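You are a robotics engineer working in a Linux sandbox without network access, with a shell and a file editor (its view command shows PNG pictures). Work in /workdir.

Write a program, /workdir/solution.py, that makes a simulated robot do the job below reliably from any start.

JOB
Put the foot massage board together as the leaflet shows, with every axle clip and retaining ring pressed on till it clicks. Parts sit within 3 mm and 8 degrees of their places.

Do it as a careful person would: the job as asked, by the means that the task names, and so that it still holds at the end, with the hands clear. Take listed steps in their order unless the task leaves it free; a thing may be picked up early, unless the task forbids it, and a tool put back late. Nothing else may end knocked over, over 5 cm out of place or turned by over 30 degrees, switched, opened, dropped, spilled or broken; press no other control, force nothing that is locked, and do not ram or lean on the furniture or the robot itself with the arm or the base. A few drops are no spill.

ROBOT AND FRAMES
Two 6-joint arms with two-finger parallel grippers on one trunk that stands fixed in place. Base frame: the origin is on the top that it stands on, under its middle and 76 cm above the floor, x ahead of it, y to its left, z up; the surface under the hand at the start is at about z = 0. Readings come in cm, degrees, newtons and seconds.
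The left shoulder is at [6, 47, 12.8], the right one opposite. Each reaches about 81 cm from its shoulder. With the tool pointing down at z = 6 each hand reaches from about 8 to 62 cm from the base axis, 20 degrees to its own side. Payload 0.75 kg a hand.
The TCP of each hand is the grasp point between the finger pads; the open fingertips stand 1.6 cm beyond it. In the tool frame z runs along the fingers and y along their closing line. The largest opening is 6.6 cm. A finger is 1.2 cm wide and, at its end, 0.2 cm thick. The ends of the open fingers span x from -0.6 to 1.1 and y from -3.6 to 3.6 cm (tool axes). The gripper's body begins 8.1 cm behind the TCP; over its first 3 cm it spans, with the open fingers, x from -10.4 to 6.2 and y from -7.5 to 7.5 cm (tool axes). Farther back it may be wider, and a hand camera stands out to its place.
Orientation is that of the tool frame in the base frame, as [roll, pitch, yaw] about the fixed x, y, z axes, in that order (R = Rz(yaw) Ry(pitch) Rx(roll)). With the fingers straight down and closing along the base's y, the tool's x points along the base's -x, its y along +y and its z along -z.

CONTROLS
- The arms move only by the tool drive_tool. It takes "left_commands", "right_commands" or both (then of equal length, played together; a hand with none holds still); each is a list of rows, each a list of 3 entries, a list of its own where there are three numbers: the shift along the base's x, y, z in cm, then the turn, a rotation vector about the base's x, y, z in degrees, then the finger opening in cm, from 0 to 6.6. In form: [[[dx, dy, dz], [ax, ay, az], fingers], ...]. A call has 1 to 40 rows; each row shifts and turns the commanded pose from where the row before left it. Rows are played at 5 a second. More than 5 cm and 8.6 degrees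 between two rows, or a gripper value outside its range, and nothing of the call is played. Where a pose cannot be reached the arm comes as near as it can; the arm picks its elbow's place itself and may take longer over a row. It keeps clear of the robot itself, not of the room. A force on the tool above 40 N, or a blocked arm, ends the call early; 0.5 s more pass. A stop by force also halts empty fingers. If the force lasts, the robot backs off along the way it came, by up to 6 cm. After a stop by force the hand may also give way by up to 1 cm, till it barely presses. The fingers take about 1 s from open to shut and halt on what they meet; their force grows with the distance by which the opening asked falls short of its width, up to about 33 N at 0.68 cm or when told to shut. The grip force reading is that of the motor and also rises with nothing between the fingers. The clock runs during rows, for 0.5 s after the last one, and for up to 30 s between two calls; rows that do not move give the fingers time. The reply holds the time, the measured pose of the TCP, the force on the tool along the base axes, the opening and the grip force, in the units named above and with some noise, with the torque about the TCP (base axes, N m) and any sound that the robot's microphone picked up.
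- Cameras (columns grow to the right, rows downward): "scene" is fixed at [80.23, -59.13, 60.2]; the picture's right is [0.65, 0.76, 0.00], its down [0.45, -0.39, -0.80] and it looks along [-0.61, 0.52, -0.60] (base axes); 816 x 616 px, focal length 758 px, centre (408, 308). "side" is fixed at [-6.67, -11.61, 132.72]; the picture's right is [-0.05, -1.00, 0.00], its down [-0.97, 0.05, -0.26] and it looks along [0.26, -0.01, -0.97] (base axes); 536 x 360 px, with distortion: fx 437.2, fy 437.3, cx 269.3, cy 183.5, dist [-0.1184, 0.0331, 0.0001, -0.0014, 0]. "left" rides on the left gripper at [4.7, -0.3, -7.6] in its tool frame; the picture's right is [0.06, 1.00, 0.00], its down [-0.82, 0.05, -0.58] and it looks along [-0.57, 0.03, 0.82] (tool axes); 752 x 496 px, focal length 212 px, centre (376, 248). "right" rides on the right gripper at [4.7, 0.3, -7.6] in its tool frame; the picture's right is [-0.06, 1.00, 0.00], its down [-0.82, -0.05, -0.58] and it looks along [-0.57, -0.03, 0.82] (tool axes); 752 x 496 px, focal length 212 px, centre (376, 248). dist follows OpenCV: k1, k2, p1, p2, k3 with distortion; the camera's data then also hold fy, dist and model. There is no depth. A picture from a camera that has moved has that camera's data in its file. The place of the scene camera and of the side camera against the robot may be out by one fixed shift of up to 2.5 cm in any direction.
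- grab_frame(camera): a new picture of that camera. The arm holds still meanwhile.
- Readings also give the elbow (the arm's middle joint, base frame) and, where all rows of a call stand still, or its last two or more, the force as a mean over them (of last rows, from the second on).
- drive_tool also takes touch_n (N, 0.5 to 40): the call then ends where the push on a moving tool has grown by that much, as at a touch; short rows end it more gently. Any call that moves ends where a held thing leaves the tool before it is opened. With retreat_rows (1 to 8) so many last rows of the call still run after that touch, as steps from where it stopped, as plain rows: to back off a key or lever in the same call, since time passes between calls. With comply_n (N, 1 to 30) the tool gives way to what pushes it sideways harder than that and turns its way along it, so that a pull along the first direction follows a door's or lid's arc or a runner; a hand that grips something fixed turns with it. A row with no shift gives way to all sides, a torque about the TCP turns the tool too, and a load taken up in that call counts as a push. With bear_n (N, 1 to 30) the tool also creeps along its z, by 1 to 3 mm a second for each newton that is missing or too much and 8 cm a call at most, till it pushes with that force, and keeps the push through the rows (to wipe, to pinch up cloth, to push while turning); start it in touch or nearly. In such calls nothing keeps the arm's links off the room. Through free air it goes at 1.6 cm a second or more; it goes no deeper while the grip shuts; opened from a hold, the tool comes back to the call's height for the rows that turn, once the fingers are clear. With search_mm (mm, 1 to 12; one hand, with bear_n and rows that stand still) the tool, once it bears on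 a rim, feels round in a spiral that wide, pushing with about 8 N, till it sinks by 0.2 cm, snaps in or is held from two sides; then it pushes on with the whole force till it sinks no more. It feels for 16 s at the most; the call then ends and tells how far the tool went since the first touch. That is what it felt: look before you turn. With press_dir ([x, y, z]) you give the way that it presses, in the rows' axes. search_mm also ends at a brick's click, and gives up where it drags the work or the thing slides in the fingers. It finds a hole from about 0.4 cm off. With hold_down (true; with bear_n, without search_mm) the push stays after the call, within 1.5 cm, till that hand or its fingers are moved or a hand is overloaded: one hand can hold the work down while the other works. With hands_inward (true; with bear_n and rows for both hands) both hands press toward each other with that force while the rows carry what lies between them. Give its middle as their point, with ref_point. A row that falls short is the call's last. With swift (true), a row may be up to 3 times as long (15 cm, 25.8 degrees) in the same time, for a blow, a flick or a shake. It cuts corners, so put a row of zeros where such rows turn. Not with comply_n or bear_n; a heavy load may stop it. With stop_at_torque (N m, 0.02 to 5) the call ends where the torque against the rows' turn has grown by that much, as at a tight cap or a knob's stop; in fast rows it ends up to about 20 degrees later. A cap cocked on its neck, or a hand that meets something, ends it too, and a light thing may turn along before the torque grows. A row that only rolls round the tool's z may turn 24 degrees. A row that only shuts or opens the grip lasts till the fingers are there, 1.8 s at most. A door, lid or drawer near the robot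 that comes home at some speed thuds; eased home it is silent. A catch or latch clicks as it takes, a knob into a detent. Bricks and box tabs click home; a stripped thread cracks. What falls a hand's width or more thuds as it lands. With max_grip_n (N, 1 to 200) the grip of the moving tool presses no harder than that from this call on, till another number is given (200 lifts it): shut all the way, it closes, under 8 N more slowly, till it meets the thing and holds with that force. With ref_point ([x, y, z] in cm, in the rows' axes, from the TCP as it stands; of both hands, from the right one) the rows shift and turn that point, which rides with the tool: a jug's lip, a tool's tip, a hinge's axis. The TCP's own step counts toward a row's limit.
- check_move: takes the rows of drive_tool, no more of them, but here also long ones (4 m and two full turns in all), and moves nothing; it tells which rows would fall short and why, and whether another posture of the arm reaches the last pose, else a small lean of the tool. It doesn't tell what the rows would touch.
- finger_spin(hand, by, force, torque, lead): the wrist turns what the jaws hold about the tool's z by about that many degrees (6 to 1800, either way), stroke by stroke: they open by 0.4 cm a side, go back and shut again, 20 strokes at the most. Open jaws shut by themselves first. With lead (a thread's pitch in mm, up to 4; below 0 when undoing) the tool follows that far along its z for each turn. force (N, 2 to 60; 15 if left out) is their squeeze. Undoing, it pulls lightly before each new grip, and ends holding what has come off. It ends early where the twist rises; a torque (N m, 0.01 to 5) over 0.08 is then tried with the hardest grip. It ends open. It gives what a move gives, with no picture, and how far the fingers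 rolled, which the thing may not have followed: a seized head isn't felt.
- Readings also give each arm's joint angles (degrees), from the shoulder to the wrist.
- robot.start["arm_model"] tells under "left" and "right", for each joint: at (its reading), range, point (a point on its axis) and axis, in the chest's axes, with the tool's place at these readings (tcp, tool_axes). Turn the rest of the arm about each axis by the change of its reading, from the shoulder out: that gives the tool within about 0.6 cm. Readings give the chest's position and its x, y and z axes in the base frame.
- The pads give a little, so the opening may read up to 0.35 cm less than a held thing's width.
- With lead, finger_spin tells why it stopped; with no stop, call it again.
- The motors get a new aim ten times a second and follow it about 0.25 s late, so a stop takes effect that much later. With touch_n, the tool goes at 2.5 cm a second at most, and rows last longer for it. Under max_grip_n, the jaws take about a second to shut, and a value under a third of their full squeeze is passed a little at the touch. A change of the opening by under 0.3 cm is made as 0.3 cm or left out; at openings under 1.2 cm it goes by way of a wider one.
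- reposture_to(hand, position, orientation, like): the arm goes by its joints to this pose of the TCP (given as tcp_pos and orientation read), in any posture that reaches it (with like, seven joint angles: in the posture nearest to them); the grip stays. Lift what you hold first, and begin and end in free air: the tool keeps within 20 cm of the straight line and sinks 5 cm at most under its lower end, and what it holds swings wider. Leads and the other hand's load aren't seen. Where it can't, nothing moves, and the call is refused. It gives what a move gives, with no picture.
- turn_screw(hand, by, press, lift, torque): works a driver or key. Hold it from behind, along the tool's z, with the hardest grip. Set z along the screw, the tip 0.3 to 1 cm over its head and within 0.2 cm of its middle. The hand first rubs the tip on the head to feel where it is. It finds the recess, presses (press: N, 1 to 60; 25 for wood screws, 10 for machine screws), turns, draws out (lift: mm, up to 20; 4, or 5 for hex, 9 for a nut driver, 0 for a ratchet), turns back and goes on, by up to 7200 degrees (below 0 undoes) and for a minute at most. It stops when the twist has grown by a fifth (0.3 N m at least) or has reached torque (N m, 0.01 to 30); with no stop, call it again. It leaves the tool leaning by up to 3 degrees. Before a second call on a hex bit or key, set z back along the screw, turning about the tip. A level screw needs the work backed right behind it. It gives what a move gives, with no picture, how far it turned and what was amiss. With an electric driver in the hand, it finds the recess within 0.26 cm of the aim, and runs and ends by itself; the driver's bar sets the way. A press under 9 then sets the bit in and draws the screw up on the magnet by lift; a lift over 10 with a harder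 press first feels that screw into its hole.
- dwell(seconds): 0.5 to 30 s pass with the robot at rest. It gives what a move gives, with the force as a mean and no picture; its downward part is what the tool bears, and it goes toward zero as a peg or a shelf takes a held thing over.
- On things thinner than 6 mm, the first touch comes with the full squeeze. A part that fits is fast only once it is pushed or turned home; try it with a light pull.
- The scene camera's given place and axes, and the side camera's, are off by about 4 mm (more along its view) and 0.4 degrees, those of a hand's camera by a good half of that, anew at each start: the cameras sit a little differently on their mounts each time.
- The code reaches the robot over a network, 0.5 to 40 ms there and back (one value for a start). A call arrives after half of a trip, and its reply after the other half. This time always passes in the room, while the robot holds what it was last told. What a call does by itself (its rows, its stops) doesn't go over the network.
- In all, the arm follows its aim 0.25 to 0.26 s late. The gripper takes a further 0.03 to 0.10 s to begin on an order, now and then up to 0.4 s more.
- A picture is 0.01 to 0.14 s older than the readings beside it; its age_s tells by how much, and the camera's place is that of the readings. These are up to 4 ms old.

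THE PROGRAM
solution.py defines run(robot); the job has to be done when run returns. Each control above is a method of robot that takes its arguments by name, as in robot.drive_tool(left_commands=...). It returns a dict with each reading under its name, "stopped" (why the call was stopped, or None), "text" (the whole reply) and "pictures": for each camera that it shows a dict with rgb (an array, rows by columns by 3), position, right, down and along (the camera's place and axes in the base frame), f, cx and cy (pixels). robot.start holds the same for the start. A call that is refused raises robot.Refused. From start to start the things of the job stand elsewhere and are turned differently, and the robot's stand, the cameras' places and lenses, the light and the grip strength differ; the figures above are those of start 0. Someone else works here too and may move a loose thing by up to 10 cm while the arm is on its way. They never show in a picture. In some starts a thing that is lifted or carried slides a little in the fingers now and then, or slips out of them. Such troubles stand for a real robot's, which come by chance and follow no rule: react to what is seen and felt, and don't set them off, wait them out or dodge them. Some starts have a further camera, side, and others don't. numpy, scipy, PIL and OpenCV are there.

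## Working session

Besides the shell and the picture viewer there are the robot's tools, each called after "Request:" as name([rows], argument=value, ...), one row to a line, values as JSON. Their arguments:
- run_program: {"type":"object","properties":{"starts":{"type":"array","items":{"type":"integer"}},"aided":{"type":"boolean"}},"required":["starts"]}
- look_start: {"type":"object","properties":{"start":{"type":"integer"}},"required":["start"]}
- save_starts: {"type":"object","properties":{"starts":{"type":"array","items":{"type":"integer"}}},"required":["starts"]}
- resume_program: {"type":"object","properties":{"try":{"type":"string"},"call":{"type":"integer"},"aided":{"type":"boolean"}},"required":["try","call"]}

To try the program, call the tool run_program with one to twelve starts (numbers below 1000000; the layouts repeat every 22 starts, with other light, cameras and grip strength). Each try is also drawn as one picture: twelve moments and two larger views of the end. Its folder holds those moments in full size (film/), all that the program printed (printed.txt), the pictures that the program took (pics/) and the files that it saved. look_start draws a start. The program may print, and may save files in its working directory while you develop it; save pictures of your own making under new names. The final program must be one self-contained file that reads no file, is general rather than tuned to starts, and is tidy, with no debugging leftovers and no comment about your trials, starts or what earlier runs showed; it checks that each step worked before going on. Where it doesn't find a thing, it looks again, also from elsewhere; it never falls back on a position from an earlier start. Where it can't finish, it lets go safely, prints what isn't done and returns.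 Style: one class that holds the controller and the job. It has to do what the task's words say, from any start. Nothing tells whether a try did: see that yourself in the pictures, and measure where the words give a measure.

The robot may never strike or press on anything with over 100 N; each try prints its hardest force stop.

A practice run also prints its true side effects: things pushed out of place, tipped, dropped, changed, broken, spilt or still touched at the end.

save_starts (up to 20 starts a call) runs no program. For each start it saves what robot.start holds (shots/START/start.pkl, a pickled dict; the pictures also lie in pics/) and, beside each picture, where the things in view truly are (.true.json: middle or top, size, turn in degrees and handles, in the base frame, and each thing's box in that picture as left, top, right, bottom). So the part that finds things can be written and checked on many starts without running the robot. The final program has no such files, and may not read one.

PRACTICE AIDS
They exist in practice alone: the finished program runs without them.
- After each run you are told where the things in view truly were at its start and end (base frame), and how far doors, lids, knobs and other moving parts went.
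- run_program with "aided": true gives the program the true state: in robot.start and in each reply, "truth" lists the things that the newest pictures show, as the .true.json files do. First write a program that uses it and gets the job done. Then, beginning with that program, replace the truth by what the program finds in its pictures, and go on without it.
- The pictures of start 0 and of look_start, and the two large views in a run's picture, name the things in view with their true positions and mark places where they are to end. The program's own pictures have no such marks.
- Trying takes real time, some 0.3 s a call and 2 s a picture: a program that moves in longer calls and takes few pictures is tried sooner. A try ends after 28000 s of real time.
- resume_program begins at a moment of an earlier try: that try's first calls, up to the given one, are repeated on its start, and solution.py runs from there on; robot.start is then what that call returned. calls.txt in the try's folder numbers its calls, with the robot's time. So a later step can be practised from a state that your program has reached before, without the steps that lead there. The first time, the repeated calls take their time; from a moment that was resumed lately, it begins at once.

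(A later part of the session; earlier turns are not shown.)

```bash
cd /workdir && cat src/g_plan.py src/e_terrain.py src/d_search.py
```

```text
    # ------------------------------------------------------------ planning

    def terrain(self, without=None):
        """The heights of everything, widened by a tight, a roomy and a wide margin."""
        heights = self.ground.copy()
        for part in self.loose:
            if part is not without:
                raise_map(heights, part.kind.solids, part.pose)
        heights = grown(heights, .2 / CELL)
        for solids, place in self.on_board() + [(FITTINGS + PLATE, self.board)] if self.boards else []:
            raise_map(heights, solids, place)
        return Record(tight=heights, roomy=grown(heights, .4 / CELL), wide=grown(heights, 1.4 / CELL))

    def rate(self, arm, tools, width, terrain):
        """What each tool pose costs with jaws opened for this width; infinite if it cannot be."""
        costs = np.full(tools.shape[:-2], np.inf)
        usable = tools[..., 2, 2] < -np.cos(53 * DEG)
        for lift in (0, 4):
            usable[usable] = self.reaches(arm, pose(lift * Z) @ tools[usable])
        tools = tools[usable]
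        points = apply(tools, hand_points(width, width + GRIP_ROOM))
        joints = self.solve(arm, tools) / DEG
        cost = ((np.arccos(np.clip(-tools[:, 2, 2], -1, 1)) / (25 * DEG)) ** 2
                + 1.5 * (headroom(points, terrain.roomy) < .1)
                + .4 * (joints[:, 5] / 120) ** 4 + (40 / joints[:, 2]) ** 4
                + self.random.uniform(0, .7 * self.setbacks, len(tools)))
        clear = headroom(points, terrain.tight) > .1 - .1 * min(self.setbacks, 3)
        costs[usable] = np.where(clear, cost, np.inf)
        return costs

    def options(self, kind, place, terrain):
        """The cost and tool pose of each grasp on a part at this place, by arm and grasp."""
        tools = place @ kind.twins @ kind.grasps[:, None]
        costs = np.empty((2, *tools.shape[:2]))
        for number, arm in enumerate(self.arms):
            for width in set(kind.widths):
                same = np.equal(kind.widths, width)
                costs[number, same] = self.rate(arm, tools[same], width, terrain)
        return costs.min(2), tools[np.arange(len(tools)), costs.argmin(2)]

    def free_spots(self, terrain):
        """A few points on the bare table that are handy for both arms."""
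        room = cv2.distanceTransform(np.uint8(terrain.tight < .05), cv2.DIST_L2, 5) * CELL
        points = grid(2.).reshape(-1, 3)
        points = points[(abs(points[:, :2] - (28, 0)) < (18, 45)).all(1) & (room[cells(points)] > 3.5)]
        tools = np.tile(turns(Z, range(0, 360, 45)) @ DOWN, (len(points), 1, 1, 1))
        tools[..., :3, 3] = points[:, None] + 2 * Z
        costs = sum(np.minimum(self.rate(arm, tools, 3., terrain), 4).mean(1) for arm in self.arms)
        costs, spots = costs - .3 * np.minimum(room[cells(points)], 7), []
        for _ in range(min(4, len(points))):
            spots.append(points[costs.argmin()])
            costs[norm(points - spots[-1], axis=1) < 7] += 9
        return spots

    def free_places(self, kind, terrain):
        """Poses in which a part can be laid on the bare table."""
        places = [pose(spot, yaw * DEG * Z) @ rest for spot in self.free_spots(terrain)
                  for rest, yaws in zip(kind.rests, kind.yaws) for yaw in yaws]
        return [place for place in places
                if terrain.roomy[cells(apply(place, corners_of(kind)))].max() < .05]

    def prospects(self, kind, seat, terrain, detour):
        """Places to put a part, the seat first, and what it costs to mount it from each;
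        also that cost for a part in hand, by arm and grasp. A detour lets it be gripped anew."""
        places = [pose(kind.drop * Z) @ self.board @ seat]
        places += self.free_places(kind, terrain) if detour else []
        costs = np.array([self.options(kind, place, terrain)[0] for place in places])
        values = np.r_[0, np.full(len(places) - 1, np.inf)]
        for _ in range(4):
            onward = (costs + values[:, None, None]).min(0)
            values[1:] = REGRASP + (costs[1:] + onward).min((1, 2))
        return Record(places=np.array(places), values=values, onward=onward)

    def plan_pick(self, kind, seat):
        """The best part, arm and grasp for this seat, or None; parts astray on the board first."""
        best, parts = Record(cost=np.inf), [part for part in self.loose if part.kind is kind]
        for detour in (False, True):
            for part in [part for part in parts if self.over_board(part.pose[:3, 3])] or parts:
                terrain = self.terrain(part)
                costs, tools = self.options(kind, part.pose, terrain)
                if costs.min() + detour * REGRASP < best.cost:
                    costs = costs + self.prospects(kind, seat, terrain, detour).onward
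                    number, grasp = np.unravel_index(costs.argmin(), costs.shape)
                    if costs.min() < best.cost:
                        best = Record(cost=costs.min(), part=part, arm=self.arms[number],
                                      tool=tools[number, grasp], grasp=grasp)
        return best if np.isfinite(best.cost) else None

    def plan_put(self, arm, seat):
        """Where the held part goes next, as which twin, and whether that is the seat; or None."""
        held, terrain, best = arm.held, self.terrain(), Record(cost=np.inf)
        slid = between(held.meant, held.grip)
        grip = held.meant if norm(slid[:3]) < .6 and norm(slid[3:]) < 6 * DEG else held.grip
        for detour, fall, enough in ((False, 0, 0), (True, 0, REGRASP), (True, .5, 30)):
            if best.cost > enough:
                outlook = self.prospects(held.kind, seat, terrain, detour)
                places = outlook.places[:, None] @ held.kind.twins
                places[1:, :, 2, 3] += fall
                costs = self.rate(arm, places @ inv(grip), held.width, terrain) + outlook.values[:, None]
                costs[0] += 40 * (held.tries >= 3)
                number, twin = np.unravel_index(costs.argmin(), costs.shape)
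                best = Record(cost=costs.min(), place=outlook.places[number], seated=number == 0,
                              twin=held.kind.twins[twin])
        return best if np.isfinite(best.cost) else None

# ---------------------------------------------------------------- the table as a height map

CELL = .2
MAP_POINTS = grid(CELL)
MAP_SIZE = MAP_POINTS.shape[:2]


def cells(points):
    """Row and column of the map for points in the base frame."""
    index = ((points[..., :2] - MAP_CORNER) / CELL).astype(int)
    return np.clip(index[..., 0], 0, MAP_SIZE[0] - 1), np.clip(index[..., 1], 0, MAP_SIZE[1] - 1)


def raise_map(heights, solids, place):
    """Raises the map to the upper surface of these solids."""
    for corners, *_ in placed(solids, place):
        (top, left), (bottom, right) = cells(corners.min(0)), cells(corners.max(0))
        window = np.s_[top:bottom + 1, left:right + 1]
        faces = np.unique(ConvexHull(corners).equations.round(5) + 1e-6 * np.r_[Z, 0], axis=0)
        levels = -(MAP_POINTS[window] @ faces[:, :3].T + faces[:, 3]) / faces[:, 2]
        upper, lower = levels[..., faces[:, 2] > 0].min(-1), levels[..., faces[:, 2] < 0].max(-1)
        heights[window] = np.maximum(heights[window], np.where(upper > lower, upper, 0))


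def map_ground(views, known):
    """The heights of trays and clutter; known lists the (solids, pose) that are neither."""
    clear, trays = [], []
    for view in views:
        masked, wood = covered(view, known, 4).hidden, signs(view, "wood") > 0
        free = np.uint8((cv2.blur(np.float32(wood), (3, 3)) > .5) | (masked > view.hidden))
        clear.append(np.float32(cv2.erode(free, np.ones((3, 3)))))
        trays.append(signs(view, "tray") * (wood & (masked == 0)))

    def filled(height):
        points = grid(.8, height)
        return sum(look_up(view, image, points) * (nearness(view, points) > .004)
                   for view, image in zip(views, clear)) < .9

    # At the sides, all that no view sees through and that has support counts as solid. Clutter
    # ahead of the work cannot be seen from behind; it is taken to lean back as the leaflet does.
    foot, x = filled(.5), grid(.8)[..., 0]
    layer, hull = foot & (x > ROBOT_FRONT) & (x < WORK_FRONT), 0.
    for height in np.arange(1, CLUTTER_TOP + 1):
        layer = filled(height) & (cv2.dilate(np.uint8(layer), None, iterations=2) > 0)
        hull = np.where(layer, height + .5, hull)
    ahead = cv2.morphologyEx(np.uint8(foot & (x > WORK_FRONT)), cv2.MORPH_OPEN, np.ones((7, 7)))
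    slope = np.cumsum(np.maximum.accumulate(ahead), 0) * .8 * np.tan(LEAFLET_SLOPE)
    tray = (TRAY_TOP - .1) * (mosaic(views, trays, grid(.4, TRAY_TOP), 2) > 0)
    return np.max([cv2.resize(np.float32(part), MAP_SIZE[::-1], interpolation=cv2.INTER_NEAREST)
                   for part in (hull, np.minimum(slope, 30), tray)], 0)


def headroom(points, heights):
    """How far the lowest of each set of points is above the map."""
    return (points[..., 2] - heights[cells(points)]).min(-1)


def way_out(tool):
    """The direction, as near to straight up as can be, in which open jaws leave a part."""
    way = Z - tool[2, 1] * tool[:3, 1]
    return way / norm(way)


def corners_of(kind):
    return np.vstack([body[0] for body in kind.solids])


# ---------------------------------------------------------------- searching pictures

def camera_pose(picture):
    axes = np.array([picture[name] for name in ("right", "down", "along")]).T
    return pose(picture["position"], Rotation.from_matrix(axes).as_rotvec())


def develop(picture):
    return Record(rgb=picture["rgb"].astype(np.float32), size=picture["rgb"].shape[:2],
                  f=picture["f"], centre=np.array([picture["cx"], picture["cy"]]) - .5)


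def wood_colour(views):
    """The log colour that the table has in one camera's views."""
    logs = np.log(np.vstack([view.rgb[::6, ::6].reshape(-1, 3) for view in views]) + 6)
    red, blue = logs[:, 0] - logs[:, 1], logs[:, 2] - logs[:, 1]
    return np.median(logs[(red > 0) & (red < .45) & (blue < -.1) & (blue > -.7) & (logs[:, 1] > 4)], 0)


def signs(view, colour):
    """For each pixel: 1 where it has this colour, -1 where not, 0 where it is hidden."""
    logs = np.log(view.rgb + 6) - view.arm.wood
    red, blue, light = logs[..., 0] - logs[..., 1], logs[..., 2] - logs[..., 1], logs[..., 1]
    margins = np.min(COLOURS[colour].test(red, blue, light), 0)
    return np.clip(margins / .08, -1, 1).astype(np.float32) * (1 - view.hidden)


def look_up(view, image, points):
    """The image's values in the directions of a grid of points; 0 outside of the view."""
    points = apply(inv(view.camera), points)
    pixels = np.clip(project(view, np.maximum(points, (-np.inf, -np.inf, .1))), -9, 9999)
    shown = (pixels > 0).all(-1) & (pixels < view.size[::-1]).all(-1) & (points[..., 2] > 1)
    return sample(image, pixels) * shown


def grid(step, height=0.):
    """The middles of square cells all over the table, at this height."""
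    x, y = MAP_CORNER[:, None, None] + (np.indices(np.round(MAP_EXTENT / step).astype(int)) + .5) * step
    return np.dstack([x, y, np.full_like(x, height)])


def nearness(view, points):
    """How much a view counts for these points."""
    return (20 / norm(points - view.camera[:3, 3], axis=-1)) ** 6


def mosaic(views, images, points, blur=0):
    """The views' signs merged over a grid of points, from -1 to 1."""
    votes = np.array([look_up(view, image, points) * nearness(view, points)
                      for view, image in zip(views, images)], np.float32)
    total, weight = (cv2.GaussianBlur(part.sum(0), (0, 0), blur + .1) for part in (votes, abs(votes)))
    return total / (weight + 1e-3)


def plan_view(view, centre, half, cell):
    """A made-up view from the same lens straight down at a level square around centre."""
    side = 2 * int(half / cell) + 1
    plan = Record(camera=pose(view.camera[:3, 3], np.pi * X), size=(side, side), centre=0,
                  f=(view.camera[2, 3] - centre[2]) / cell)
    plan.centre = side // 2 - project(plan, apply(inv(plan.camera), centre)[0])
    row, column = (np.indices(plan.size) - side // 2) * cell
    plan.points = centre + np.dstack([column, -row, 0 * row])
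    return plan


def match(views, layers, poses, centre, radius, reach, cell, band):
    """Slides each pose's silhouette over the table; gives (score, pose), the best first."""
    scores = [0] * len(poses)
    for view in views:
        wide, tight = (plan_view(view, centre, half, cell) for half in (radius + reach, radius))
        for colour, solids in layers:
            image = look_up(view, signs(view, colour), wide.points)
            for number, guess in enumerate(poses):
                inside = paint(tight, solids, guess)
                around = grown(inside, band / cell) - inside
                pattern = np.float32(inside / max(inside.sum(), 1) - around / max(around.sum(), 1))
                scores[number] += cv2.matchTemplate(image, pattern, cv2.TM_CCORR)
    matches = []
    for score, guess in zip(scores, poses):
        row, column = np.array(np.unravel_index(score.argmax(), score.shape)) - len(score) // 2
        matches.append((score.max() / (2 * len(layers) * len(views)),
                        moved(guess, np.array([column, -row, 0]) * cell)))
    return sorted(matches, key=lambda pair: -pair[0])


def blobs(views, kind, floor):
    """Places where the views agree on a patch of the part's colour and size, the best first."""
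    points = grid(.4, kind.rests[0][2, 3] + floor)
    image = mosaic(views, [signs(view, kind.colour) for view in views], points)
    distance = norm(np.indices((37, 37)) - 18, axis=0) * .4
    core, rim = distance < kind.core, abs(distance - kind.radius - .6) < .4
    score = cv2.filter2D(image, -1, np.float32(core / core.sum() - rim / rim.sum())) / 2
    peaks = (score > .25) & (score == grown(score, 5))
    return points[peaks][np.argsort(-score[peaks])]


def best_views(views, point, count):
    """The nearest views that show all that is around a point."""
    def worth(view):
        shown = look_up(view, np.float32(1 - view.hidden), point + lathe([(2, 0)], sides=8)[None])
        return shown.mean() ** 4 * nearness(view, point)

    ranked = sorted(views, key=worth, reverse=True)[:count]
    return [view for view in ranked if worth(view) >= worth(ranked[0]) / 20]


def refit(views, kind, guess, shift, tilt):
    """A resting part's pose from its outline; it may be off by about shift cm and tilt degrees."""
    turn = [1e-4] * 3 if kind.colour == "steel" else np.array([tilt, tilt, 10]) * DEG
    scale = views[0].f / norm(views[0].camera[:3, 3] - guess[:3, 3])
    return fit(views, [(kind.colour, kind.looks)], guess, pose(guess[:3, 3]),
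               np.r_[shift, shift, .04 + .02 * tilt, turn], np.geomspace(max(3, 1.5 * shift * scale), 2, 5))


def identify(views, kind, point, floors, tilt):
    """The pose of a part near this point that suits the views best, with its score."""
    views = best_views(views, point, 3)
    poses = [pose((*point[:2], floor), yaw * DEG * Z) @ rest for floor in floors
             for rest, yaws in zip(kind.rests, kind.yaws) for yaw in yaws]
    finds = []
    for overlap, guess in match(views, [(kind.colour, kind.looks)], poses, point,
                                kind.radius + 2.5, 1.5, .12, .45)[:4]:
        found = refit(views, kind, guess, .3, tilt)
        finds.append(Record(kind=kind, pose=found.pose, score=found.score * overlap, tilt=tilt))
    return max(finds, key=lambda part: part.score)
```

```bash
cd /workdir && cat src/a_geometry.py src/b_shapes.py src/c_vision.py
```

```text
"""Puts the foot massage board together: rollers, axle clips, balls, retaining rings.

Lengths are in cm, angles in radians, poses are 4 x 4 matrices. The hand cameras find
everything by fitting known outlines to picture edges. Views of the board also calibrate
each arm's joint offsets, so that what is seen and what is commanded agree.
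"""
import re
from contextlib import suppress
from types import SimpleNamespace as Record

import cv2
import numpy as np
from scipy.spatial import ConvexHull
from scipy.spatial.transform import Rotation

DEG = np.pi / 180
X, Y, Z = np.eye(3)
inv = np.linalg.inv
norm = np.linalg.norm


# ---------------------------------------------------------------- poses and solids

def pose(shift=(0, 0, 0), turn=(0, 0, 0)):
    """The pose with this position and this rotation vector."""
    matrix = np.eye(4)
    matrix[:3, :3] = cv2.Rodrigues(np.array(turn, float))[0]
    matrix[:3, 3] = shift
    return matrix


def apply(matrix, points):
    return points @ np.swapaxes(matrix[..., :3, :3], -1, -2) + matrix[..., None, :3, 3]


def between(start, end):
    """Shift and rotation vector, in the outer axes, that lead from one pose to another."""
    turn = Rotation.from_matrix(end[:3, :3] @ start[:3, :3].T).as_rotvec()
    return np.r_[end[:3, 3] - start[:3, 3], turn]


def moved(start, step):
    """A pose shifted, and turned about its own origin, in the outer axes."""
    end = pose(turn=step[3:] if len(step) > 3 else (0, 0, 0)) @ start
    end[:3, 3] = start[:3, 3] + step[:3]
    return end


def box(centre, size):
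    return (np.array(list(np.ndindex(2, 2, 2))) - .5) * size + centre


def lathe(profile, centre=(0, 0), sides=40):
    """Corners of a body turned about z; the profile lists (radius, height)."""
    angle = np.arange(sides) * 2 * np.pi / sides
    return np.vstack([np.c_[centre[0] + r * np.cos(angle), centre[1] + r * np.sin(angle),
                            np.full(sides, z)] for r, z in profile])


def taper(*levels):
    """Corners of a finger section; a level is (z, least x, most x, least y, most y)."""
    return np.array([(x, y, z) for z, x0, x1, y0, y1 in levels
                     for x in (x0, x1) for y in (y0, y1)], float)


def solid(corners, *rims):
    """A convex body; one can look through it where all its rims overlap."""
    return [corners, *rims]


def placed(solids, matrix):
    return [[apply(matrix, points) for points in body] for body in solids]


# ---------------------------------------------------------------- the arm

UPPER_ARM, FOREARM, HAND = np.array([5.955, 0, 30.]), 30., 19.98
JOINT_AXES = (Z, Y, Y, Z, Y, Z)
LINKS = (0 * Z, UPPER_ARM, FOREARM * Z, 0 * Z, 0 * Z, HAND * Z)
LOWEST = np.array([-170, -95, 33, -150, 12, -168]) * DEG
HIGHEST = np.array([170, 65, 168, 150, 121, 168]) * DEG
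SAG = np.array([0, .6, .3, 0, 0, 0]) * DEG
STIFFNESS = np.array([200, 330, 330, 60, 105, 30]) * 100
STRETCH = 59.8
DOWN = pose(turn=np.pi * Y)


def forward(shoulder, joints):
    """The tool's pose at these joint angles, and each joint's (point, axis)."""
    tool, hinges = shoulder, []
    for axis, link, angle in zip(JOINT_AXES, LINKS, joints):
        hinges.append((tool[:3, 3], tool[:3, :3] @ axis))
        tool = tool @ pose(turn=axis * angle) @ pose(link)
    return tool, np.array(hinges)


def inverse(shoulder, tools, stretch=60.58):
    """Elbow-up joint angles for a stack of tool poses; too far ones are drawn in."""
    tools = inv(shoulder) @ tools
    x, y, z = np.moveaxis(tools[..., :3, 3] - HAND * tools[..., :3, 2], -1, 0)
    waist, rise = np.arctan2(y, x), np.arctan2(np.hypot(x, y), z)
    upper = norm(UPPER_ARM)
    reach = np.clip(np.sqrt(x * x + y * y + z * z), 2, stretch)
    lift = rise - np.arccos((upper ** 2 + reach ** 2 - FOREARM ** 2) / (2 * upper * reach))
    lift -= np.arctan2(UPPER_ARM[0], UPPER_ARM[2])
    fore = rise + np.arccos((FOREARM ** 2 + reach ** 2 - upper ** 2) / (2 * FOREARM * reach))
    cw, sw, cf, sf = np.cos(waist), np.sin(waist), np.cos(fore), np.sin(fore)
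    axes = np.array([[cw * cf, sw * cf, -sf], [-sw, cw, 0 * cw], [cw * sf, sw * sf, cf]])
    wrist = np.moveaxis(axes, (0, 1), (-2, -1)) @ tools[..., :3, :3]
    return np.stack([waist, lift, fore - lift,
                     np.arctan2(wrist[..., 1, 2], wrist[..., 0, 2]),
                     np.arccos(np.clip(wrist[..., 2, 2], -1, 1)),
                     np.arctan2(wrist[..., 2, 1], -wrist[..., 2, 0])], -1)


def play(joints):
    """How far each joint trails its command; the shoulder's friction grows with its load."""
    out = UPPER_ARM[2] * np.sin(joints[1] + .2) + FOREARM * np.sin(joints[1] + joints[2])
    return np.array([.14, .38 + .015 * out, .42, .16, .3, .17]) * DEG


# ---------------------------------------------------------------- the hand

WIDEST = 6.6
FINGERTIP = taper((1.55, -.21, .775, 0, .17), (-2, -.81, 1.5, 0, 1.675))
FINGER = [taper((1.6, -.25, .8, 0, .25), (-4.5, -1.5, 2., 0, 2.7)),
          taper((-4.3, -1.5, 2., 0, 2.7), (-5.1, -2.5, 2.9, 0, 2.7), (-8, -2.5, 2.9, 0, 2.7))]


BODY = [box((0, 0, -9.6), (6, 15.8, 3.8)), box((-6.7, 0, -11.5), (8.4, 6, 3.6)),
        box((4.6, 0, -8.6), (4.2, 2.2, 3.2)), box((0, 0, -16), (7, 8, 10))]
POLE = [solid(lathe([(r, 0), (r, top)])) for r, top in ((5.7, 5), (4.8, 30))]
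PEDESTAL = [solid(lathe([(9.8, 0), (9.8, 19)]))]
PAD_X, PAD_GIVE, FINGER_END = .15, .04, 1.55
GRIP_ROOM = .9
PRESS_LEANS = (0, 10, -10, 20, -20, 30, -30)


def fingers(sections, gap):
    return [solid((corners + gap / 2 * Y) * (1, side, 1)) for corners in sections
            for side in (1, -1)]


def hand_points(*gaps):
    """Points all over the hand, densest at the fingertips, for testing its clearance."""
    def lattice(corners, *shares):
        corners = corners.reshape(2, 2, 2, 3)
        weights = [np.c_[1 - share, share] for share in shares]
        return np.einsum("ai,bj,ck,ijkl->abcl", *weights, corners).reshape(-1, 3)

    def even(count):
        return np.linspace(0, 1, count)

    finger = np.vstack([lattice(FINGER[0], even(7) ** 1.7, even(3), even(2)),
                        lattice(FINGER[1][4:], even(2), even(3), even(2))])
    finger = np.vstack([finger + gap / 2 * Y for gap in gaps])
    body = [lattice(corners, *(even(int(size / 3) + 2) for size in np.ptp(corners, axis=0)))
            for corners in BODY]
    return np.vstack([finger, finger * (1, -1, 1), *body])


# ---------------------------------------------------------------- the board and its parts

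PLATE_TOP = 2.
RIBBED_X, FLUTED_X, FORK_Y = -10., -3.5, 5.4
LARGE_CUPS, SMALL_CUPS = ((3.6, 3.7), (10.2, -3.7)), ((3.6, -3.7), (10.2, 3.7))


def fork(x, y):
    prongs = [box((x + side * .7725, y, 3.315), (.625, 1.39, 2.63)) for side in (1, -1)]
    return [solid(corners) for corners in prongs + [box((x, y, 2.845), (2.17, 1.39, 1.69))]]


def cup(centre, radius, step):
    rims = [lathe([(radius - .695, z)], centre) for z in (PLATE_TOP, step + .56)]
    return [solid(lathe([(r, PLATE_TOP), (r, z)], centre), *rims)
            for r, z in ((radius, step), (radius - .39, step + .56))]


FITTINGS = sum([fork(x, y) for x in (RIBBED_X, FLUTED_X) for y in (FORK_Y, -FORK_Y)]
               + [cup(centre, 2.55, 2.92) for centre in LARGE_CUPS]
               + [cup(centre, 2.15, 2.52) for centre in SMALL_CUPS], [])
PLATE = [solid(np.vstack([lathe([(1.97, .19), (1.97, 1.89)], (x, y), 24)
                          for x in (11.975, -11.975) for y in (5.775, -5.775)]))]
BOARD = [("dark", FITTINGS), ("grey", PLATE)]


def turns(axis, degrees):
    return np.array([pose(turn=angle * DEG * axis) for angle in degrees])


def combined(first, second):
    return (first[:, None] @ second).reshape(-1, 4, 4)


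def grasps(leans, depth, closing=X):
    """Tool poses in a part's frame: jaws along closing, leant about that line."""
    start = pose(turn=np.cross(Y, closing) * np.pi / 2) @ DOWN
    return start @ turns(Y, leans) @ pose((-PAD_X, 0, -depth))


def roller(name, colour, x):
    body = placed([solid(lathe([(1.85, -4.5), (1.85, 4.5)]))], pose(turn=np.pi / 2 * X))
    axle = [solid(box((0, 0, 0), (.7, 12, .7)))]
    return Record(name=name, colour=colour, solids=body + axle, looks=body, core=3.5, radius=5.4,
                  seats=[pose((x, 0, 4.1))], entry=2.7, slant=0., drop=0., clicks=False,
                  twins=combined(turns(Z, (0, 180)), turns(Y, range(0, 360, 10))),
                  grasps=grasps((0, 15, -15), .6), widths=[3.7] * 3,
                  rests=[pose(1.85 * Z)], yaws=[range(0, 180, 10)], tips=1.)


def ball(name, radius, cups):
    def mirrored_room(eye):
        normals = lathe([(1, 0)]) + eye / norm(eye)
        return [solid(radius * normals / norm(normals, axis=1, keepdims=True))]

    sphere = lathe([(radius * np.cos(a), radius * np.sin(a)) for a in np.linspace(-1.5, 1.5, 9)], sides=16)
    leans = combined(turns(X, range(-45, 50, 15)), turns(Y, (0, 12, -12)))
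    return Record(name=name, colour="steel", solids=[solid(sphere)], looks=mirrored_room,
                  core=.7 * radius, radius=radius,
                  seats=[pose((*centre, PLATE_TOP + radius)) for centre in cups], entry=1.2,
                  slant=0., drop=.6, clicks=False, twins=combined(turns(Z, range(0, 360, 15)), leans),
                  grasps=grasps((0,), .8), widths=[2 * radius],
                  rests=[pose(radius * Z)], yaws=[(0,)], tips=0.)


def ring(name, colour, radius, height, hole, cups, step):
    top, leans = height / 2, range(0, 360, 10)
    body = [solid(lathe([(radius, -top), (radius, top - .3), (radius - .3, top)]),
                  lathe([(hole, top)]), lathe([(hole, top - .4)]), lathe([(radius - .35, -top)]))]
    return Record(name=name, colour=colour, solids=body, looks=body, core=radius, radius=radius,
                  seats=[pose((*centre, step + top)) for centre in cups], entry=.9, slant=0.,
                  drop=0., clicks=True, press_gap=2 * hole + .25,
                  presses=pose(top * Z) @ grasps(PRESS_LEANS, FINGER_END),
                  twins=turns(Z, range(0, 360, 15)), grasps=grasps(leans, 1.95 - top),
                  widths=[2 * radius] * len(leans),
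                  rests=[pose(top * Z), pose(radius * Z, np.pi / 2 * X), pose(top * Z, np.pi * X)],
                  yaws=[(0,), range(0, 360, 15), (0,)], tips=10.)


def clip():
    legs = [box((side * 1.335, 0, 0), (.43, 1.4, 1.66)) for side in (1, -1)]
    body = [solid(corners) for corners in legs + [box((0, 0, .63), (3.1, 1.4, .4))]]
    leans, half = range(0, 360, 10), range(0, 180, 15)
    return Record(name="axle clip", colour="red", solids=body, looks=body, core=1.4, radius=1.9,
                  seats=[pose((x, y, 4.37)) for x in (RIBBED_X, FLUTED_X) for y in (FORK_Y, -FORK_Y)],
                  entry=1.4, slant=.17, drop=0., clicks=True, press_gap=0., twins=turns(Z, (0, 180)),
                  presses=combined(pose(.83 * Z) @ turns(X, PRESS_LEANS), grasps(PRESS_LEANS, FINGER_END, Y)),
                  grasps=np.concatenate([grasps(leans[:1], 1.05), grasps(leans[1:], 1.25),
                                         grasps(leans, 1.25, Y)]),
                  widths=[3.1] * len(leans) + [1.4] * len(leans),
                  rests=[pose(.83 * Z), pose(.7 * Z, np.pi / 2 * X), pose(.83 * Z, np.pi * X),
                         pose(1.55 * Z, np.pi / 2 * Y)],
                  yaws=[half, range(0, 360, 15), half, range(0, 360, 15)], tips=1.)


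# The kinds of parts in the leaflet's order. looks: what shows of one in a picture; seats: their
# places on the board; entry: how far above its seat a part is lined up; twins: turns that leave
# it alike; rests and yaws: the ways it can lie; tips: by how many degrees it may lie aslant.
KINDS = [roller("ribbed roller", "blue", RIBBED_X), roller("fluted roller", "dark", FLUTED_X),
         clip(), ball("large steel ball", 1.8, LARGE_CUPS), ball("small steel ball", 1.4, SMALL_CUPS),
         ring("large retaining ring", "orange", 2.57, 1.9, 1.7, LARGE_CUPS, 2.92),
         ring("small retaining ring", "green", 2.17, 1.7, 1.33, SMALL_CUPS, 2.52)]

# Colours are judged on logarithms, counted from the table's. A test takes red minus green, blue
# minus green and green, and gives margins that must all be positive. Across an edge the tone,
# a weighted sum of red, green and blue, drops by at least the contrast.
COLOURS = dict(
    dark=Record(test=lambda r, b, g: [-g - .55, b - r - .05], tone=(-.33, -.34, -.33), contrast=.4),
    grey=Record(test=lambda r, b, g: [b - r - .25], tone=(-1, 0, 1), contrast=.12),
    steel=Record(test=lambda r, b, g: [b - r - .14, r + .4, .25 - r], tone=(-1, 0, 1), contrast=.12),
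    red=Record(test=lambda r, b, g: [r - .38, b + .12], tone=(1, -1, 0), contrast=.25),
    orange=Record(test=lambda r, b, g: [r - .28, -b - .1], tone=(1, 0, -1), contrast=.25),
    green=Record(test=lambda r, b, g: [-r - .3, .1 - b], tone=(-1, 1, 0), contrast=.25),
    blue=Record(test=lambda r, b, g: [b - r - .7], tone=(-1, 0, 1), contrast=.25),
    glint=Record(test=lambda r, b, g: [g - .3, b - r - .14]),
    wood=Record(test=lambda r, b, g: [.11 - b + r, .22 - abs(r), g + 1.2]),
    tray=Record(test=lambda r, b, g: [r - b - .09]))
EDGE_NOISE = .6
REGRASP = 4.
ATTEMPTS = 10
SWEEPS = (31, 24, 38)
TOUCH, PUSH_IN_GRIP, PUSH_WITH_TIPS = 14, 28, 36
TRAY_TOP = .9
CLUTTER_TOP, LEAFLET_SLOPE = 17, 66 * DEG
ROBOT_FRONT, WORK_FRONT = 20., 41.
MAP_CORNER, MAP_EXTENT = np.array([-8., -76.]), np.array([80, 152])


# ---------------------------------------------------------------- outlines in pictures

def project(view, points):
    return points[..., :2] / points[..., 2:] * view.f + view.centre


def sample(image, pixels):
    pixels = pixels.astype(np.float32)
    return cv2.remap(image, pixels[..., 0], pixels[..., 1], cv2.INTER_LINEAR,
                     borderMode=cv2.BORDER_REPLICATE)


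def grown(mask, radius):
    size = 2 * int(round(radius)) + 1
    return cv2.dilate(mask, cv2.getStructuringElement(cv2.MORPH_ELLIPSE, (size, size)))


def contour(view, points):
    """The corners that outline a convex body in the camera's frame, cut off at the lens."""
    front = points[:, 2] > 1
    if not front.any():
        return None
    if not front.all():
        a, b = points[front][:, None], points[~front][None]
        cuts = a + (b - a) * (a[..., 2:] - 1) / (a[..., 2:] - b[..., 2:])
        points = np.vstack([points[front], cuts.reshape(-1, 3)])
    order = cv2.convexHull(project(view, points).astype(np.float32), returnPoints=False)
    return points[order[:, 0]]


def silhouette(view, solids, place):
    """Each body's contour and rims; solids may depend on where they are seen from."""
    matrix = inv(view.camera) @ place
    solids = solids(inv(matrix)[:3, 3]) if callable(solids) else solids
    bodies = ([contour(view, points) for points in body] for body in placed(solids, matrix))
    return [body if all(rim is not None for rim in body) else body[:1]
            for body in bodies if body[0] is not None]


def paint(view, solids, place):
    """The mask of the pixels that these solids cover."""
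    mask = np.zeros(view.size, np.uint8)
    for body in silhouette(view, solids, place):
        shapes = [cv2.fillConvexPoly(np.zeros_like(mask), np.round(project(view, ring) * 8)
                                     .astype(np.int32), 1, cv2.LINE_8, 3) for ring in body]
        mask |= shapes[0] & ~np.bitwise_and.reduce(shapes[1:]) if body[1:] else shapes[0]
    return mask


def covered(view, things, margin=3):
    """The view with the pixels hidden too that these (solids, pose) cover."""
    mask = np.zeros(view.size, np.uint8)
    for solids, place in things:
        mask |= paint(view, solids, place)
    return Record(**{**vars(view), "hidden": view.hidden | grown(mask, margin)})


def unmasked(view):
    """The view with nothing hidden but its lowest rows, which show the gripper's body."""
    hidden = np.zeros(view.size, np.uint8)
    hidden[-34:] = 1
    return Record(**{**vars(view), "hidden": hidden})


def polygon(view, corners):
    """Pixel corners, side lengths and outward side normals of a contour."""
    start = project(view, corners)
    side = np.roll(start, -1, 0) - start
    length = norm(side, axis=1) + 1e-9
    return start, length, np.c_[side[:, 1], -side[:, 0]] / length[:, None]


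def outside(polygons, pixels):
    """Signed pixel distance from a silhouette, capped at 5."""
    distance = np.full(len(pixels), 5.)
    for body in polygons:
        corners = body[0][0]
        near = ((pixels > corners.min(0) - 5) & (pixels < corners.max(0) + 5)).all(1)
        beyond = [(pixels[near] @ normal.T - (normal * start).sum(1)).max(1)
                  for start, _, normal in body]
        own = np.maximum(beyond[0], -np.max(beyond[1:], 0)) if body[1:] else beyond[0]
        distance[near] = np.minimum(distance[near], own)
    return distance


def outline(view, solids, place, spacing):
    """Points along the visible outline (camera frame) and its outward normals there."""
    bodies = silhouette(view, solids, place)
    polygons = [[polygon(view, ring) for ring in body] for body in bodies]
    points, normals = [np.zeros((0, 3))], [np.zeros((0, 2))]
    for body, shapes in zip(bodies, polygons):
        for number, (ring, (_, length, normal)) in enumerate(zip(body, shapes)):
            ends = np.r_[0, np.cumsum(length)]
            stops = np.arange(spacing / 2, ends[-1], spacing)
            side = np.searchsorted(ends, stops) - 1
            a, b, share = ring[side], np.roll(ring, -1, 0)[side], (stops - ends[side]) / length[side]
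            share = share * a[:, 2] / (share * a[:, 2] + (1 - share) * b[:, 2])
            points.append(a + share[:, None] * (b - a))
            normals.append(-normal[side] if number else normal[side])
    points, normals = np.vstack(points), np.vstack(normals)
    pixels = project(view, points)
    keep = ((pixels > 4) & (pixels < np.array(view.size[::-1]) - 5)).all(1)
    for along in (-3, 0, 3):
        column, row = np.round(pixels[keep] + along * normals[keep]).astype(int).T
        keep[keep] = view.hidden[row, column] == 0
    points, normals, pixels = points[keep], normals[keep], pixels[keep]
    on, out, under = outside(polygons, np.vstack(
        [pixels + along * normals for along in (0, 2.5, -1.5)])).reshape(3, -1)
    keep = (abs(on) < .05) & (out > 1.8) & (under < -.3)
    return points[keep], normals[keep]


def edge_offsets(view, colour, pixels, normals, reach):
    """How far along each normal the colour's edge lies, and whether there is one."""
    steps = np.arange(-reach - 1.5, reach + 1.6, .5)
    profile = sample(view.rgb, pixels[:, None] + steps[:, None] * normals[:, None])
    profile = np.log(profile + 6) @ COLOURS[colour].tone
    wide, narrow = profile[:, :-6] - profile[:, 6:], profile[:, 2:-4] - profile[:, 4:-2]
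    steps = steps[3:-3]
    best = np.argmax((wide + narrow) * (1 - .5 * (steps / (reach + .5)) ** 2), 1)
    found = wide[np.arange(len(best)), best] > COLOURS[colour].contrast
    across = steps[best][:, None] + np.linspace(-1.75, 1.75, 8)
    rgb = sample(view.rgb, pixels[:, None] + across[..., None] * normals[:, None])
    rgb = rgb - rgb[:, -1:]
    inner = (rgb * rgb[:, :1]).sum(2) / ((rgb[:, :1] ** 2).sum(2) + 1e-6)
    return steps[best] - 2 + .5 * np.clip(inner, 0, 1).sum(1), found


def edge_clues(view, layers, place, pivot, spacing, reach):
    """Rows of: outline point and its effect on the edge (pivot's frame), offset, found."""
    into, rows = inv(pivot) @ view.camera, [np.zeros((0, 8))]
    for number, (colour, solids) in enumerate(layers):
        if number:
            view = covered(view, [(layers[number - 1][1], place)], 1)
        points, normals = outline(view, solids, place, spacing)
        if len(points):
            push = np.c_[normals, -(normals * points[:, :2]).sum(1) / points[:, 2]]
            rows.append(np.column_stack([
                apply(into, points), (push * view.f / points[:, 2:]) @ into[:3, :3].T,
                *edge_offsets(view, colour, project(view, points), normals, reach)]))
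    return np.vstack(rows)


def fit(views, layers, guess, pivot, spread, reaches, spacing=2., halo=.35):
    """Moves a model until its outline lies on the pictures' edges.

    layers: (colour, solids) from front to back. guess: the model's pose in the base frame.
    It may shift along and turn about the axes of pivot by about spread, and its outline may
    look wider or narrower all round by about halo pixels. The score is the share that fits.
    """
    place, change, prior = guess, np.zeros(6), np.diag(np.r_[spread, halo] ** -2.)
    for reach in reaches:
        clues = np.vstack([edge_clues(view, layers, place, pivot, spacing, reach) for view in views])
        points, push, offset, _ = np.hsplit(clues[clues[:, 7] > 0], (3, 6, 7))
        if len(points) < 10:
            return Record(pose=guess, score=0., edges=0)
        slope = np.c_[push, np.cross(points - change[:3], push), np.ones(len(push))]
        offset, step = offset[:, 0], np.zeros(7)
        for rounds in range(2, 8):
            weight = 1 / (1 + ((offset - slope @ step) / max(.4, reach / rounds)) ** 2)
            weighted = slope.T * weight / EDGE_NOISE ** 2
            step = np.linalg.solve(weighted @ slope + prior,
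                                   weighted @ offset - prior @ np.r_[change, 0])
        change[:3] += step[:3]
        change[3:] = between(np.eye(4), pose(turn=step[3:6]) @ pose(turn=change[3:]))[3:]
        place = pivot @ pose(change[:3], change[3:]) @ inv(pivot) @ guess
    edges = int((abs(offset - slope @ step) < .8).sum())
    known = weighted @ slope
    known = known[:6, :6] - np.outer(known[6, :6], known[6, :6]) / (known[6, 6] + prior[6, 6])
    return Record(pose=place, change=change, score=edges / len(clues), edges=edges,
                  information=known, halo=step[6])
```

```bash
cd /workdir && cat tools/dev.py | head -220; cat sh.sh br.sh; ls runs | tail -20
```

```text
"""instrumentation for practice runs"""
LIMIT=14
DROPS=3
import sys, pickle, time, numpy as np, copy, builtins, os, traceback
import core
from core import *
np.set_printoptions(suppress=True,linewidth=200,precision=2)
def log(*a):
    with open('log.txt','a') as f: builtins.print(*a,file=f)
KIND={k.name:k for k in KINDS}
class Spy:
    def __init__(s,r,n=0): s.r=r; s.start=r.start; s.Refused=r.Refused; s.n=n; s.truth=r.start.get('truth'); s.last=r.start; s.pic=None; s.time=0
    def __getattr__(s,name):
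        f=getattr(s.r,name)
        def call(**k):
            out=f(**k); s.n+=1
            if name=='grab_frame': s.truth=out.get('truth'); s.pic=out['pictures'][k['camera']]
            else: s.last=out; s.time=out.get('time',s.time)
            lines=[l for l in out['text'].split('\n') if not l.startswith(('time','left_','right_','chest','left joints','right joints','truth','stops so far'))]
            if name=='drive_tool':
                a='left' if 'left_commands' in k else 'right'; R=k[a+'_commands']
                with open('trace.txt','a') as t: builtins.print(s.n,a[0],'rows',len(R),'sum',np.sum([r[0] for r in R],0),np.sum([r[1] for r in R],0),'%.1f'%R[-1][2],'pos',out[a+'_tcp_pos'],'F',out[a+'_contact_force'],'q',out[a+'_joint angles'],'gap',out[a+'_finger_gap'],file=t)
            if name=='grab_frame': lines=[l for l in lines if 'heard' in l]
            if lines: log('   [call %d]'%s.n,' | '.join(lines)[:300])
            return out
        return call
def true_pose(t): return pose(t['centre'],t['yaw']*DEG*Z)
_fit=core.fit
FITS=[]
def spyfit(views,layers,*a,**k):
    f=_fit(views,layers,*a,**k); FITS.append(f); del FITS[:-20]; return f
core.fit=spyfit
def fs(f): return '%.2f n%d'%(f.score,f.edges)+(' h%.2f %s %s'%(f.halo,f.change[:3],f.change[3:]/DEG) if f.edges else '')
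class Dev(Assembly):
    def __init__(s,robot):
        super().__init__(Spy(robot)); s.views=[]; s.tag=None
    def photograph(s,arm):
        v=super().photograph(arm); v.k=len(s.views); v.truth=s.robot.truth
        s.views.append(dict(n=s.robot.n,arm=arm.name,joints=v.joints,gap=arm.gap,truth=s.robot.truth,camera=v.camera,errors=arm.errors.copy(),tool=s.tool(arm),f=v.f,held=arm.held and (arm.held.kind.name,arm.held.grip.copy()),
            board=s.board if s.boards else None,mounted=[(k.name,n) for k,n in s.mounted],loose=[(p.kind.name,p.pose) for p in s.loose],tag=s.tag))
        return v
    def rel(s,kind,seat):
        T=s.robot.truth or []
        b=[t for t in T if t['name']=='massage board']; c=[t for t in T if t['name']==kind.name]
        if not b or not c: return ''
        B=pose((*b[0]['centre'][:2],0),b[0]['yaw']*DEG*Z); t=min(c,key=lambda t:norm((B@seat)[:3,3]-t['centre']))
        return 'TRUE %s yaw %.0f tilt %s'%(apply(inv(B),np.array(t['centre']))[0]-seat[:3,3],(t['yaw']-b[0]['yaw']+90)%180-90,t['tilt'])
    def err(s,tool,board,held):
        T=s.robot.truth or []; kind=held.kind
        b=[t for t in T if t['name']=='massage board']; c=[t for t in T if t['name']==kind.name]
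        if not b or not c: return ''
        B=pose((*b[0]['centre'][:2],0),b[0]['yaw']*DEG*Z); E=inv(board)@tool; est=(E@held.grip)[:3,3]
        d=min((apply(inv(B),np.array(t['centre']))[0]-est for t in c),key=norm)
        return ' ERR %s %s'%(kind.colour,E[:3,:3].T@d)
    def see_board(s,v,search=False):
        m=s.misfit; n=len(s.boards); r=super().see_board(v,search)
        if (not r and s.tag not in('sweep','pick')) or len(s.boards)!=n or s.misfit-m>9 or False: log('  v%d board'%v.k,r,fs(FITS[-1])[:10],'epochs',len(s.boards),'dmisfit %.1f'%(s.misfit-m),s.boards[-1]*(1,1,1/DEG) if len(s.boards)!=n else '')
        return r
    def find_mount(s,a,V): super().find_mount(a,V); log('mount',a.name,fs(FITS[-1]))
    def sweep(s,a,x): s.tag='sweep'; return super().sweep(a,x)
    def study_board(s,a): s.tag='study'; r=super().study_board(a); log('errors',a.name,a.errors[:6]/DEG,a.errors[6:9],a.errors[9:]/DEG); return r
    def take_stock(s,V):
        super().take_stock(V); log('stock',len(s.loose),'missing',sum(map(s.missing,KINDS)),'call',s.robot.n,'sightings',len(s.sightings),'epochs',len(s.boards))
        for p in s.loose: log('    %.2f'%p.score,p.kind.name,p.pose[:3,3],'up',p.pose[2,:3])
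        s.grounds=getattr(s,'grounds',[])+[s.ground.astype(np.float16)]
    def see_held(s,v):
        g=v.arm.held.grip; super().see_held(v); k=v.arm.held.kind
        log('  v%d held'%v.k,fs(FITS[-2])+' far %.2f'%FITS[-1].score+(' SLID '+fs(FITS[-1]) if FITS[-1].score>FITS[-2].score+.12 else '') if k.colour!='steel' else '','gap',v.arm.gap,(s.rel(k,s.seat)+s.err(v.tool,v.board,v.arm.held)) if s.tag=='insert' else '')
        if s.tag=='insert': s.lastboard=v.board
    def see_seated(s,v,k,seat): r=super().see_seated(v,k,seat); log('  v%d seated'%v.k,r,fs(FITS[-1]) if k.colour!='steel' else 'glint %d'%(signs(v,'glint')[paint(v,k.looks,getattr(v,'board',s.board)@seat)>0]>0).sum(),s.rel(k,seat)); return r
    def pick(s,p):
        s.tag='pick'; log(' pick',p.arm.name,p.part.pose[:3,3],'cost %.2f lean %.0f w%.1f'%(p.cost,np.arccos(-p.tool[2,2].clip(-1,1))/DEG,p.part.kind.widths[p.grasp]),'call',s.robot.n); super().pick(p)
    def lay_down(s,a,p): P=p.place; s.tag='lay'; log(' lay',P[:3,3],'up',P[2,:3],'call',s.robot.n); super().lay_down(a,p)
    def insert(s,a,seat):
        s.tag='insert'; s.seat=seat; T=s.board@seat@inv(a.held.grip); log(' insert',a.name,'lean %.0f'%(np.arccos(-T[2,2].clip(-1,1))/DEG),'call',s.robot.n); super().insert(a,seat); s.tag='done'
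    def set_aside(s,a): s.tag='aside'; log(' !! set_aside call',s.robot.n); super().set_aside(a)
    def press_home(s,k,seat): s.tag='home'; log(' press_home call',s.robot.n); super().press_home(k,seat)
    def settle(s,arm,goal,w):
        n=s.robot.n; e0=between(s.tool(arm),goal)[:3]; super().settle(arm,goal,w); e=between(s.tool(arm),goal)
        if s.robot.n-n>7: log('  settle',s.robot.n-n,e0,e[:3],e[3:]/DEG)
    def nudge(s,arm,goal,onward=(0,0,0)):
        super().nudge(arm,goal,onward); s.trace.append(np.r_[(s.tool(arm)-moved(goal,onward))[:3,3],arm.force[2]])
    trace=[]
    def lower(s,arm,goal,way=Z):
        s.trace=[]; r=super().lower(arm,goal,way); t=np.array(s.trace).reshape(-1,4); log('  lower left %.2f'%r,'side',np.round(norm(t[:,:2],axis=1)*10,1),'push',np.round(t[:,3]).astype(int)); return r
    def command(s,arm,aims,rest):
        super().command(arm,aims,rest)
        if getattr(s,'pressing',None) is not None: s.pressing.append(np.r_[s.tool(arm)[:3,3],s.robot.last[arm.name+'_contact_force']])
    def press(s,arm,h):
        if s.robot.truth and arm.held and arm.held.kind.colour=='red' and not s.clicked:
            s.robot.grab_frame(camera=arm.name); s.views.append(dict(s.views[-1],tag='extra')); log('  bottom',s.rel(arm.held.kind,s.seat),s.err(s.tool(arm),s.lastboard,arm.held))
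        s.pressing=[]; P=s.tool(arm)[:3,3]
        try: super().press(arm,h)
        finally:
            t=np.array(s.pressing).reshape(-1,6); s.pressing=None
            if len(t): log('  press',np.round(t[:,5]).astype(int),'moved',t[-2:,:3][0]-P,'F',t[-2:,3:][0])
    def drive(s,arm,path,rest=1):
        if DROPS and arm.held and len(path)>9 and s.tag in('insert','lay'):
            if not hasattr(s,'dice'):
                s.dice=np.random.default_rng(int(os.getcwd().split('start')[-1])); s.when=set(s.dice.choice(14,DROPS,replace=False).tolist())
            if len(s.mounted) in s.when:
                s.when.discard(len(s.mounted)); k=int(s.dice.integers(1,len(path)-1)); super().drive(arm,path[:k],0)
                arm.opening=min(6.6,arm.gap+.6); Assembly.command(s,arm,[],3); arm.opening=0; log(' !! TEST DROP',arm.held.kind.name,s.tool(arm)[:3,3],'call',s.robot.n); path=path[k:]
        super().drive(arm,path,rest)
    def recover(s):
        log(' !! SETBACK',str(sys.exc_info()[1])[:90],'call',s.robot.n); s.total=getattr(s,'total',0)+1
        if s.total>LIMIT: raise SystemError('dev limit')
        super().recover()
    def persist(s,step,*a):
        if a:
            k=a[0]; n=sum(q is k for q,_ in s.mounted); log('##',k.name,n,'t=%.0f'%s.robot.time); s.checkpoint('%d_%d'%([q is k for q in KINDS].index(True),n))
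        return super().persist(step,*a)
    def dump(s):
        pickle.dump(dict(views=s.views,arms={a.name:dict(shoulder=a.shoulder,mount=a.mount,errors=a.errors,wood=a.wood) for a in s.arms},boards=s.boards,sightings=s.sightings,grounds=getattr(s,'grounds',[])),open('dev.pkl','wb'))
    def checkpoint(s,name):
        class P(pickle.Pickler):
            def persistent_id(p,o): return o.name if any(o is k for k in KINDS) else None
        import gzip
        with gzip.open(f'ck_{name}.pkl','wb',1) as f: P(f).dump((s.robot.n,{k:v for k,v in vars(s).items() if k not in('robot','views','grounds')}))
        log('   ck',name,'call',s.robot.n)
    @classmethod
    def resume(c,robot,path):
        import gzip
        class U(pickle.Unpickler):
            def persistent_load(u,n): return KIND[n]
        n,state=U(gzip.open(path,'rb')).load(); s=c.__new__(c); vars(s).update(state); s.robot=Spy(robot or Record(start={},Refused=None),n); s.views=[]; return s
def run(robot):
    d=Dev(robot)
    try: d.run()
    except SystemError: log('dev limit')
    except Exception: log(traceback.format_exc()); raise
    finally: d.dump(); log('END calls',d.robot.n,'mounted',len(d.mounted),'cpu %.0f'%time.process_time())
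#!/bin/sh
# short view of a log
for r in "$@"; do d=$(ls -d /workdir/runs/$r* | tail -1); echo "=== $d"; grep -v "^    0\.\|^   ck" $d/log.txt | cut -c1-170; done
#!/bin/sh
# troubles only
for r in "$@"; do d=$(ls -d /workdir/runs/$r* | tail -1); echo "=== $d"; grep "!!\|END\|^stock\|out of reach\|stopped\|lay \|press_home\|Error\|dev limit\|seated False\|thud\|SLID" $d/log.txt | cut -c1-150 | head -${N:-25}; done
023_start4
023_start6
024_start110
024_start112
024_start115
024_start119
024_start123
024_start125
024_start126
024_start127
024_start128
024_start3
025_start130
025_start131
025_start133
025_start135
025_start139
025_start140
025_start143
025_start144
```

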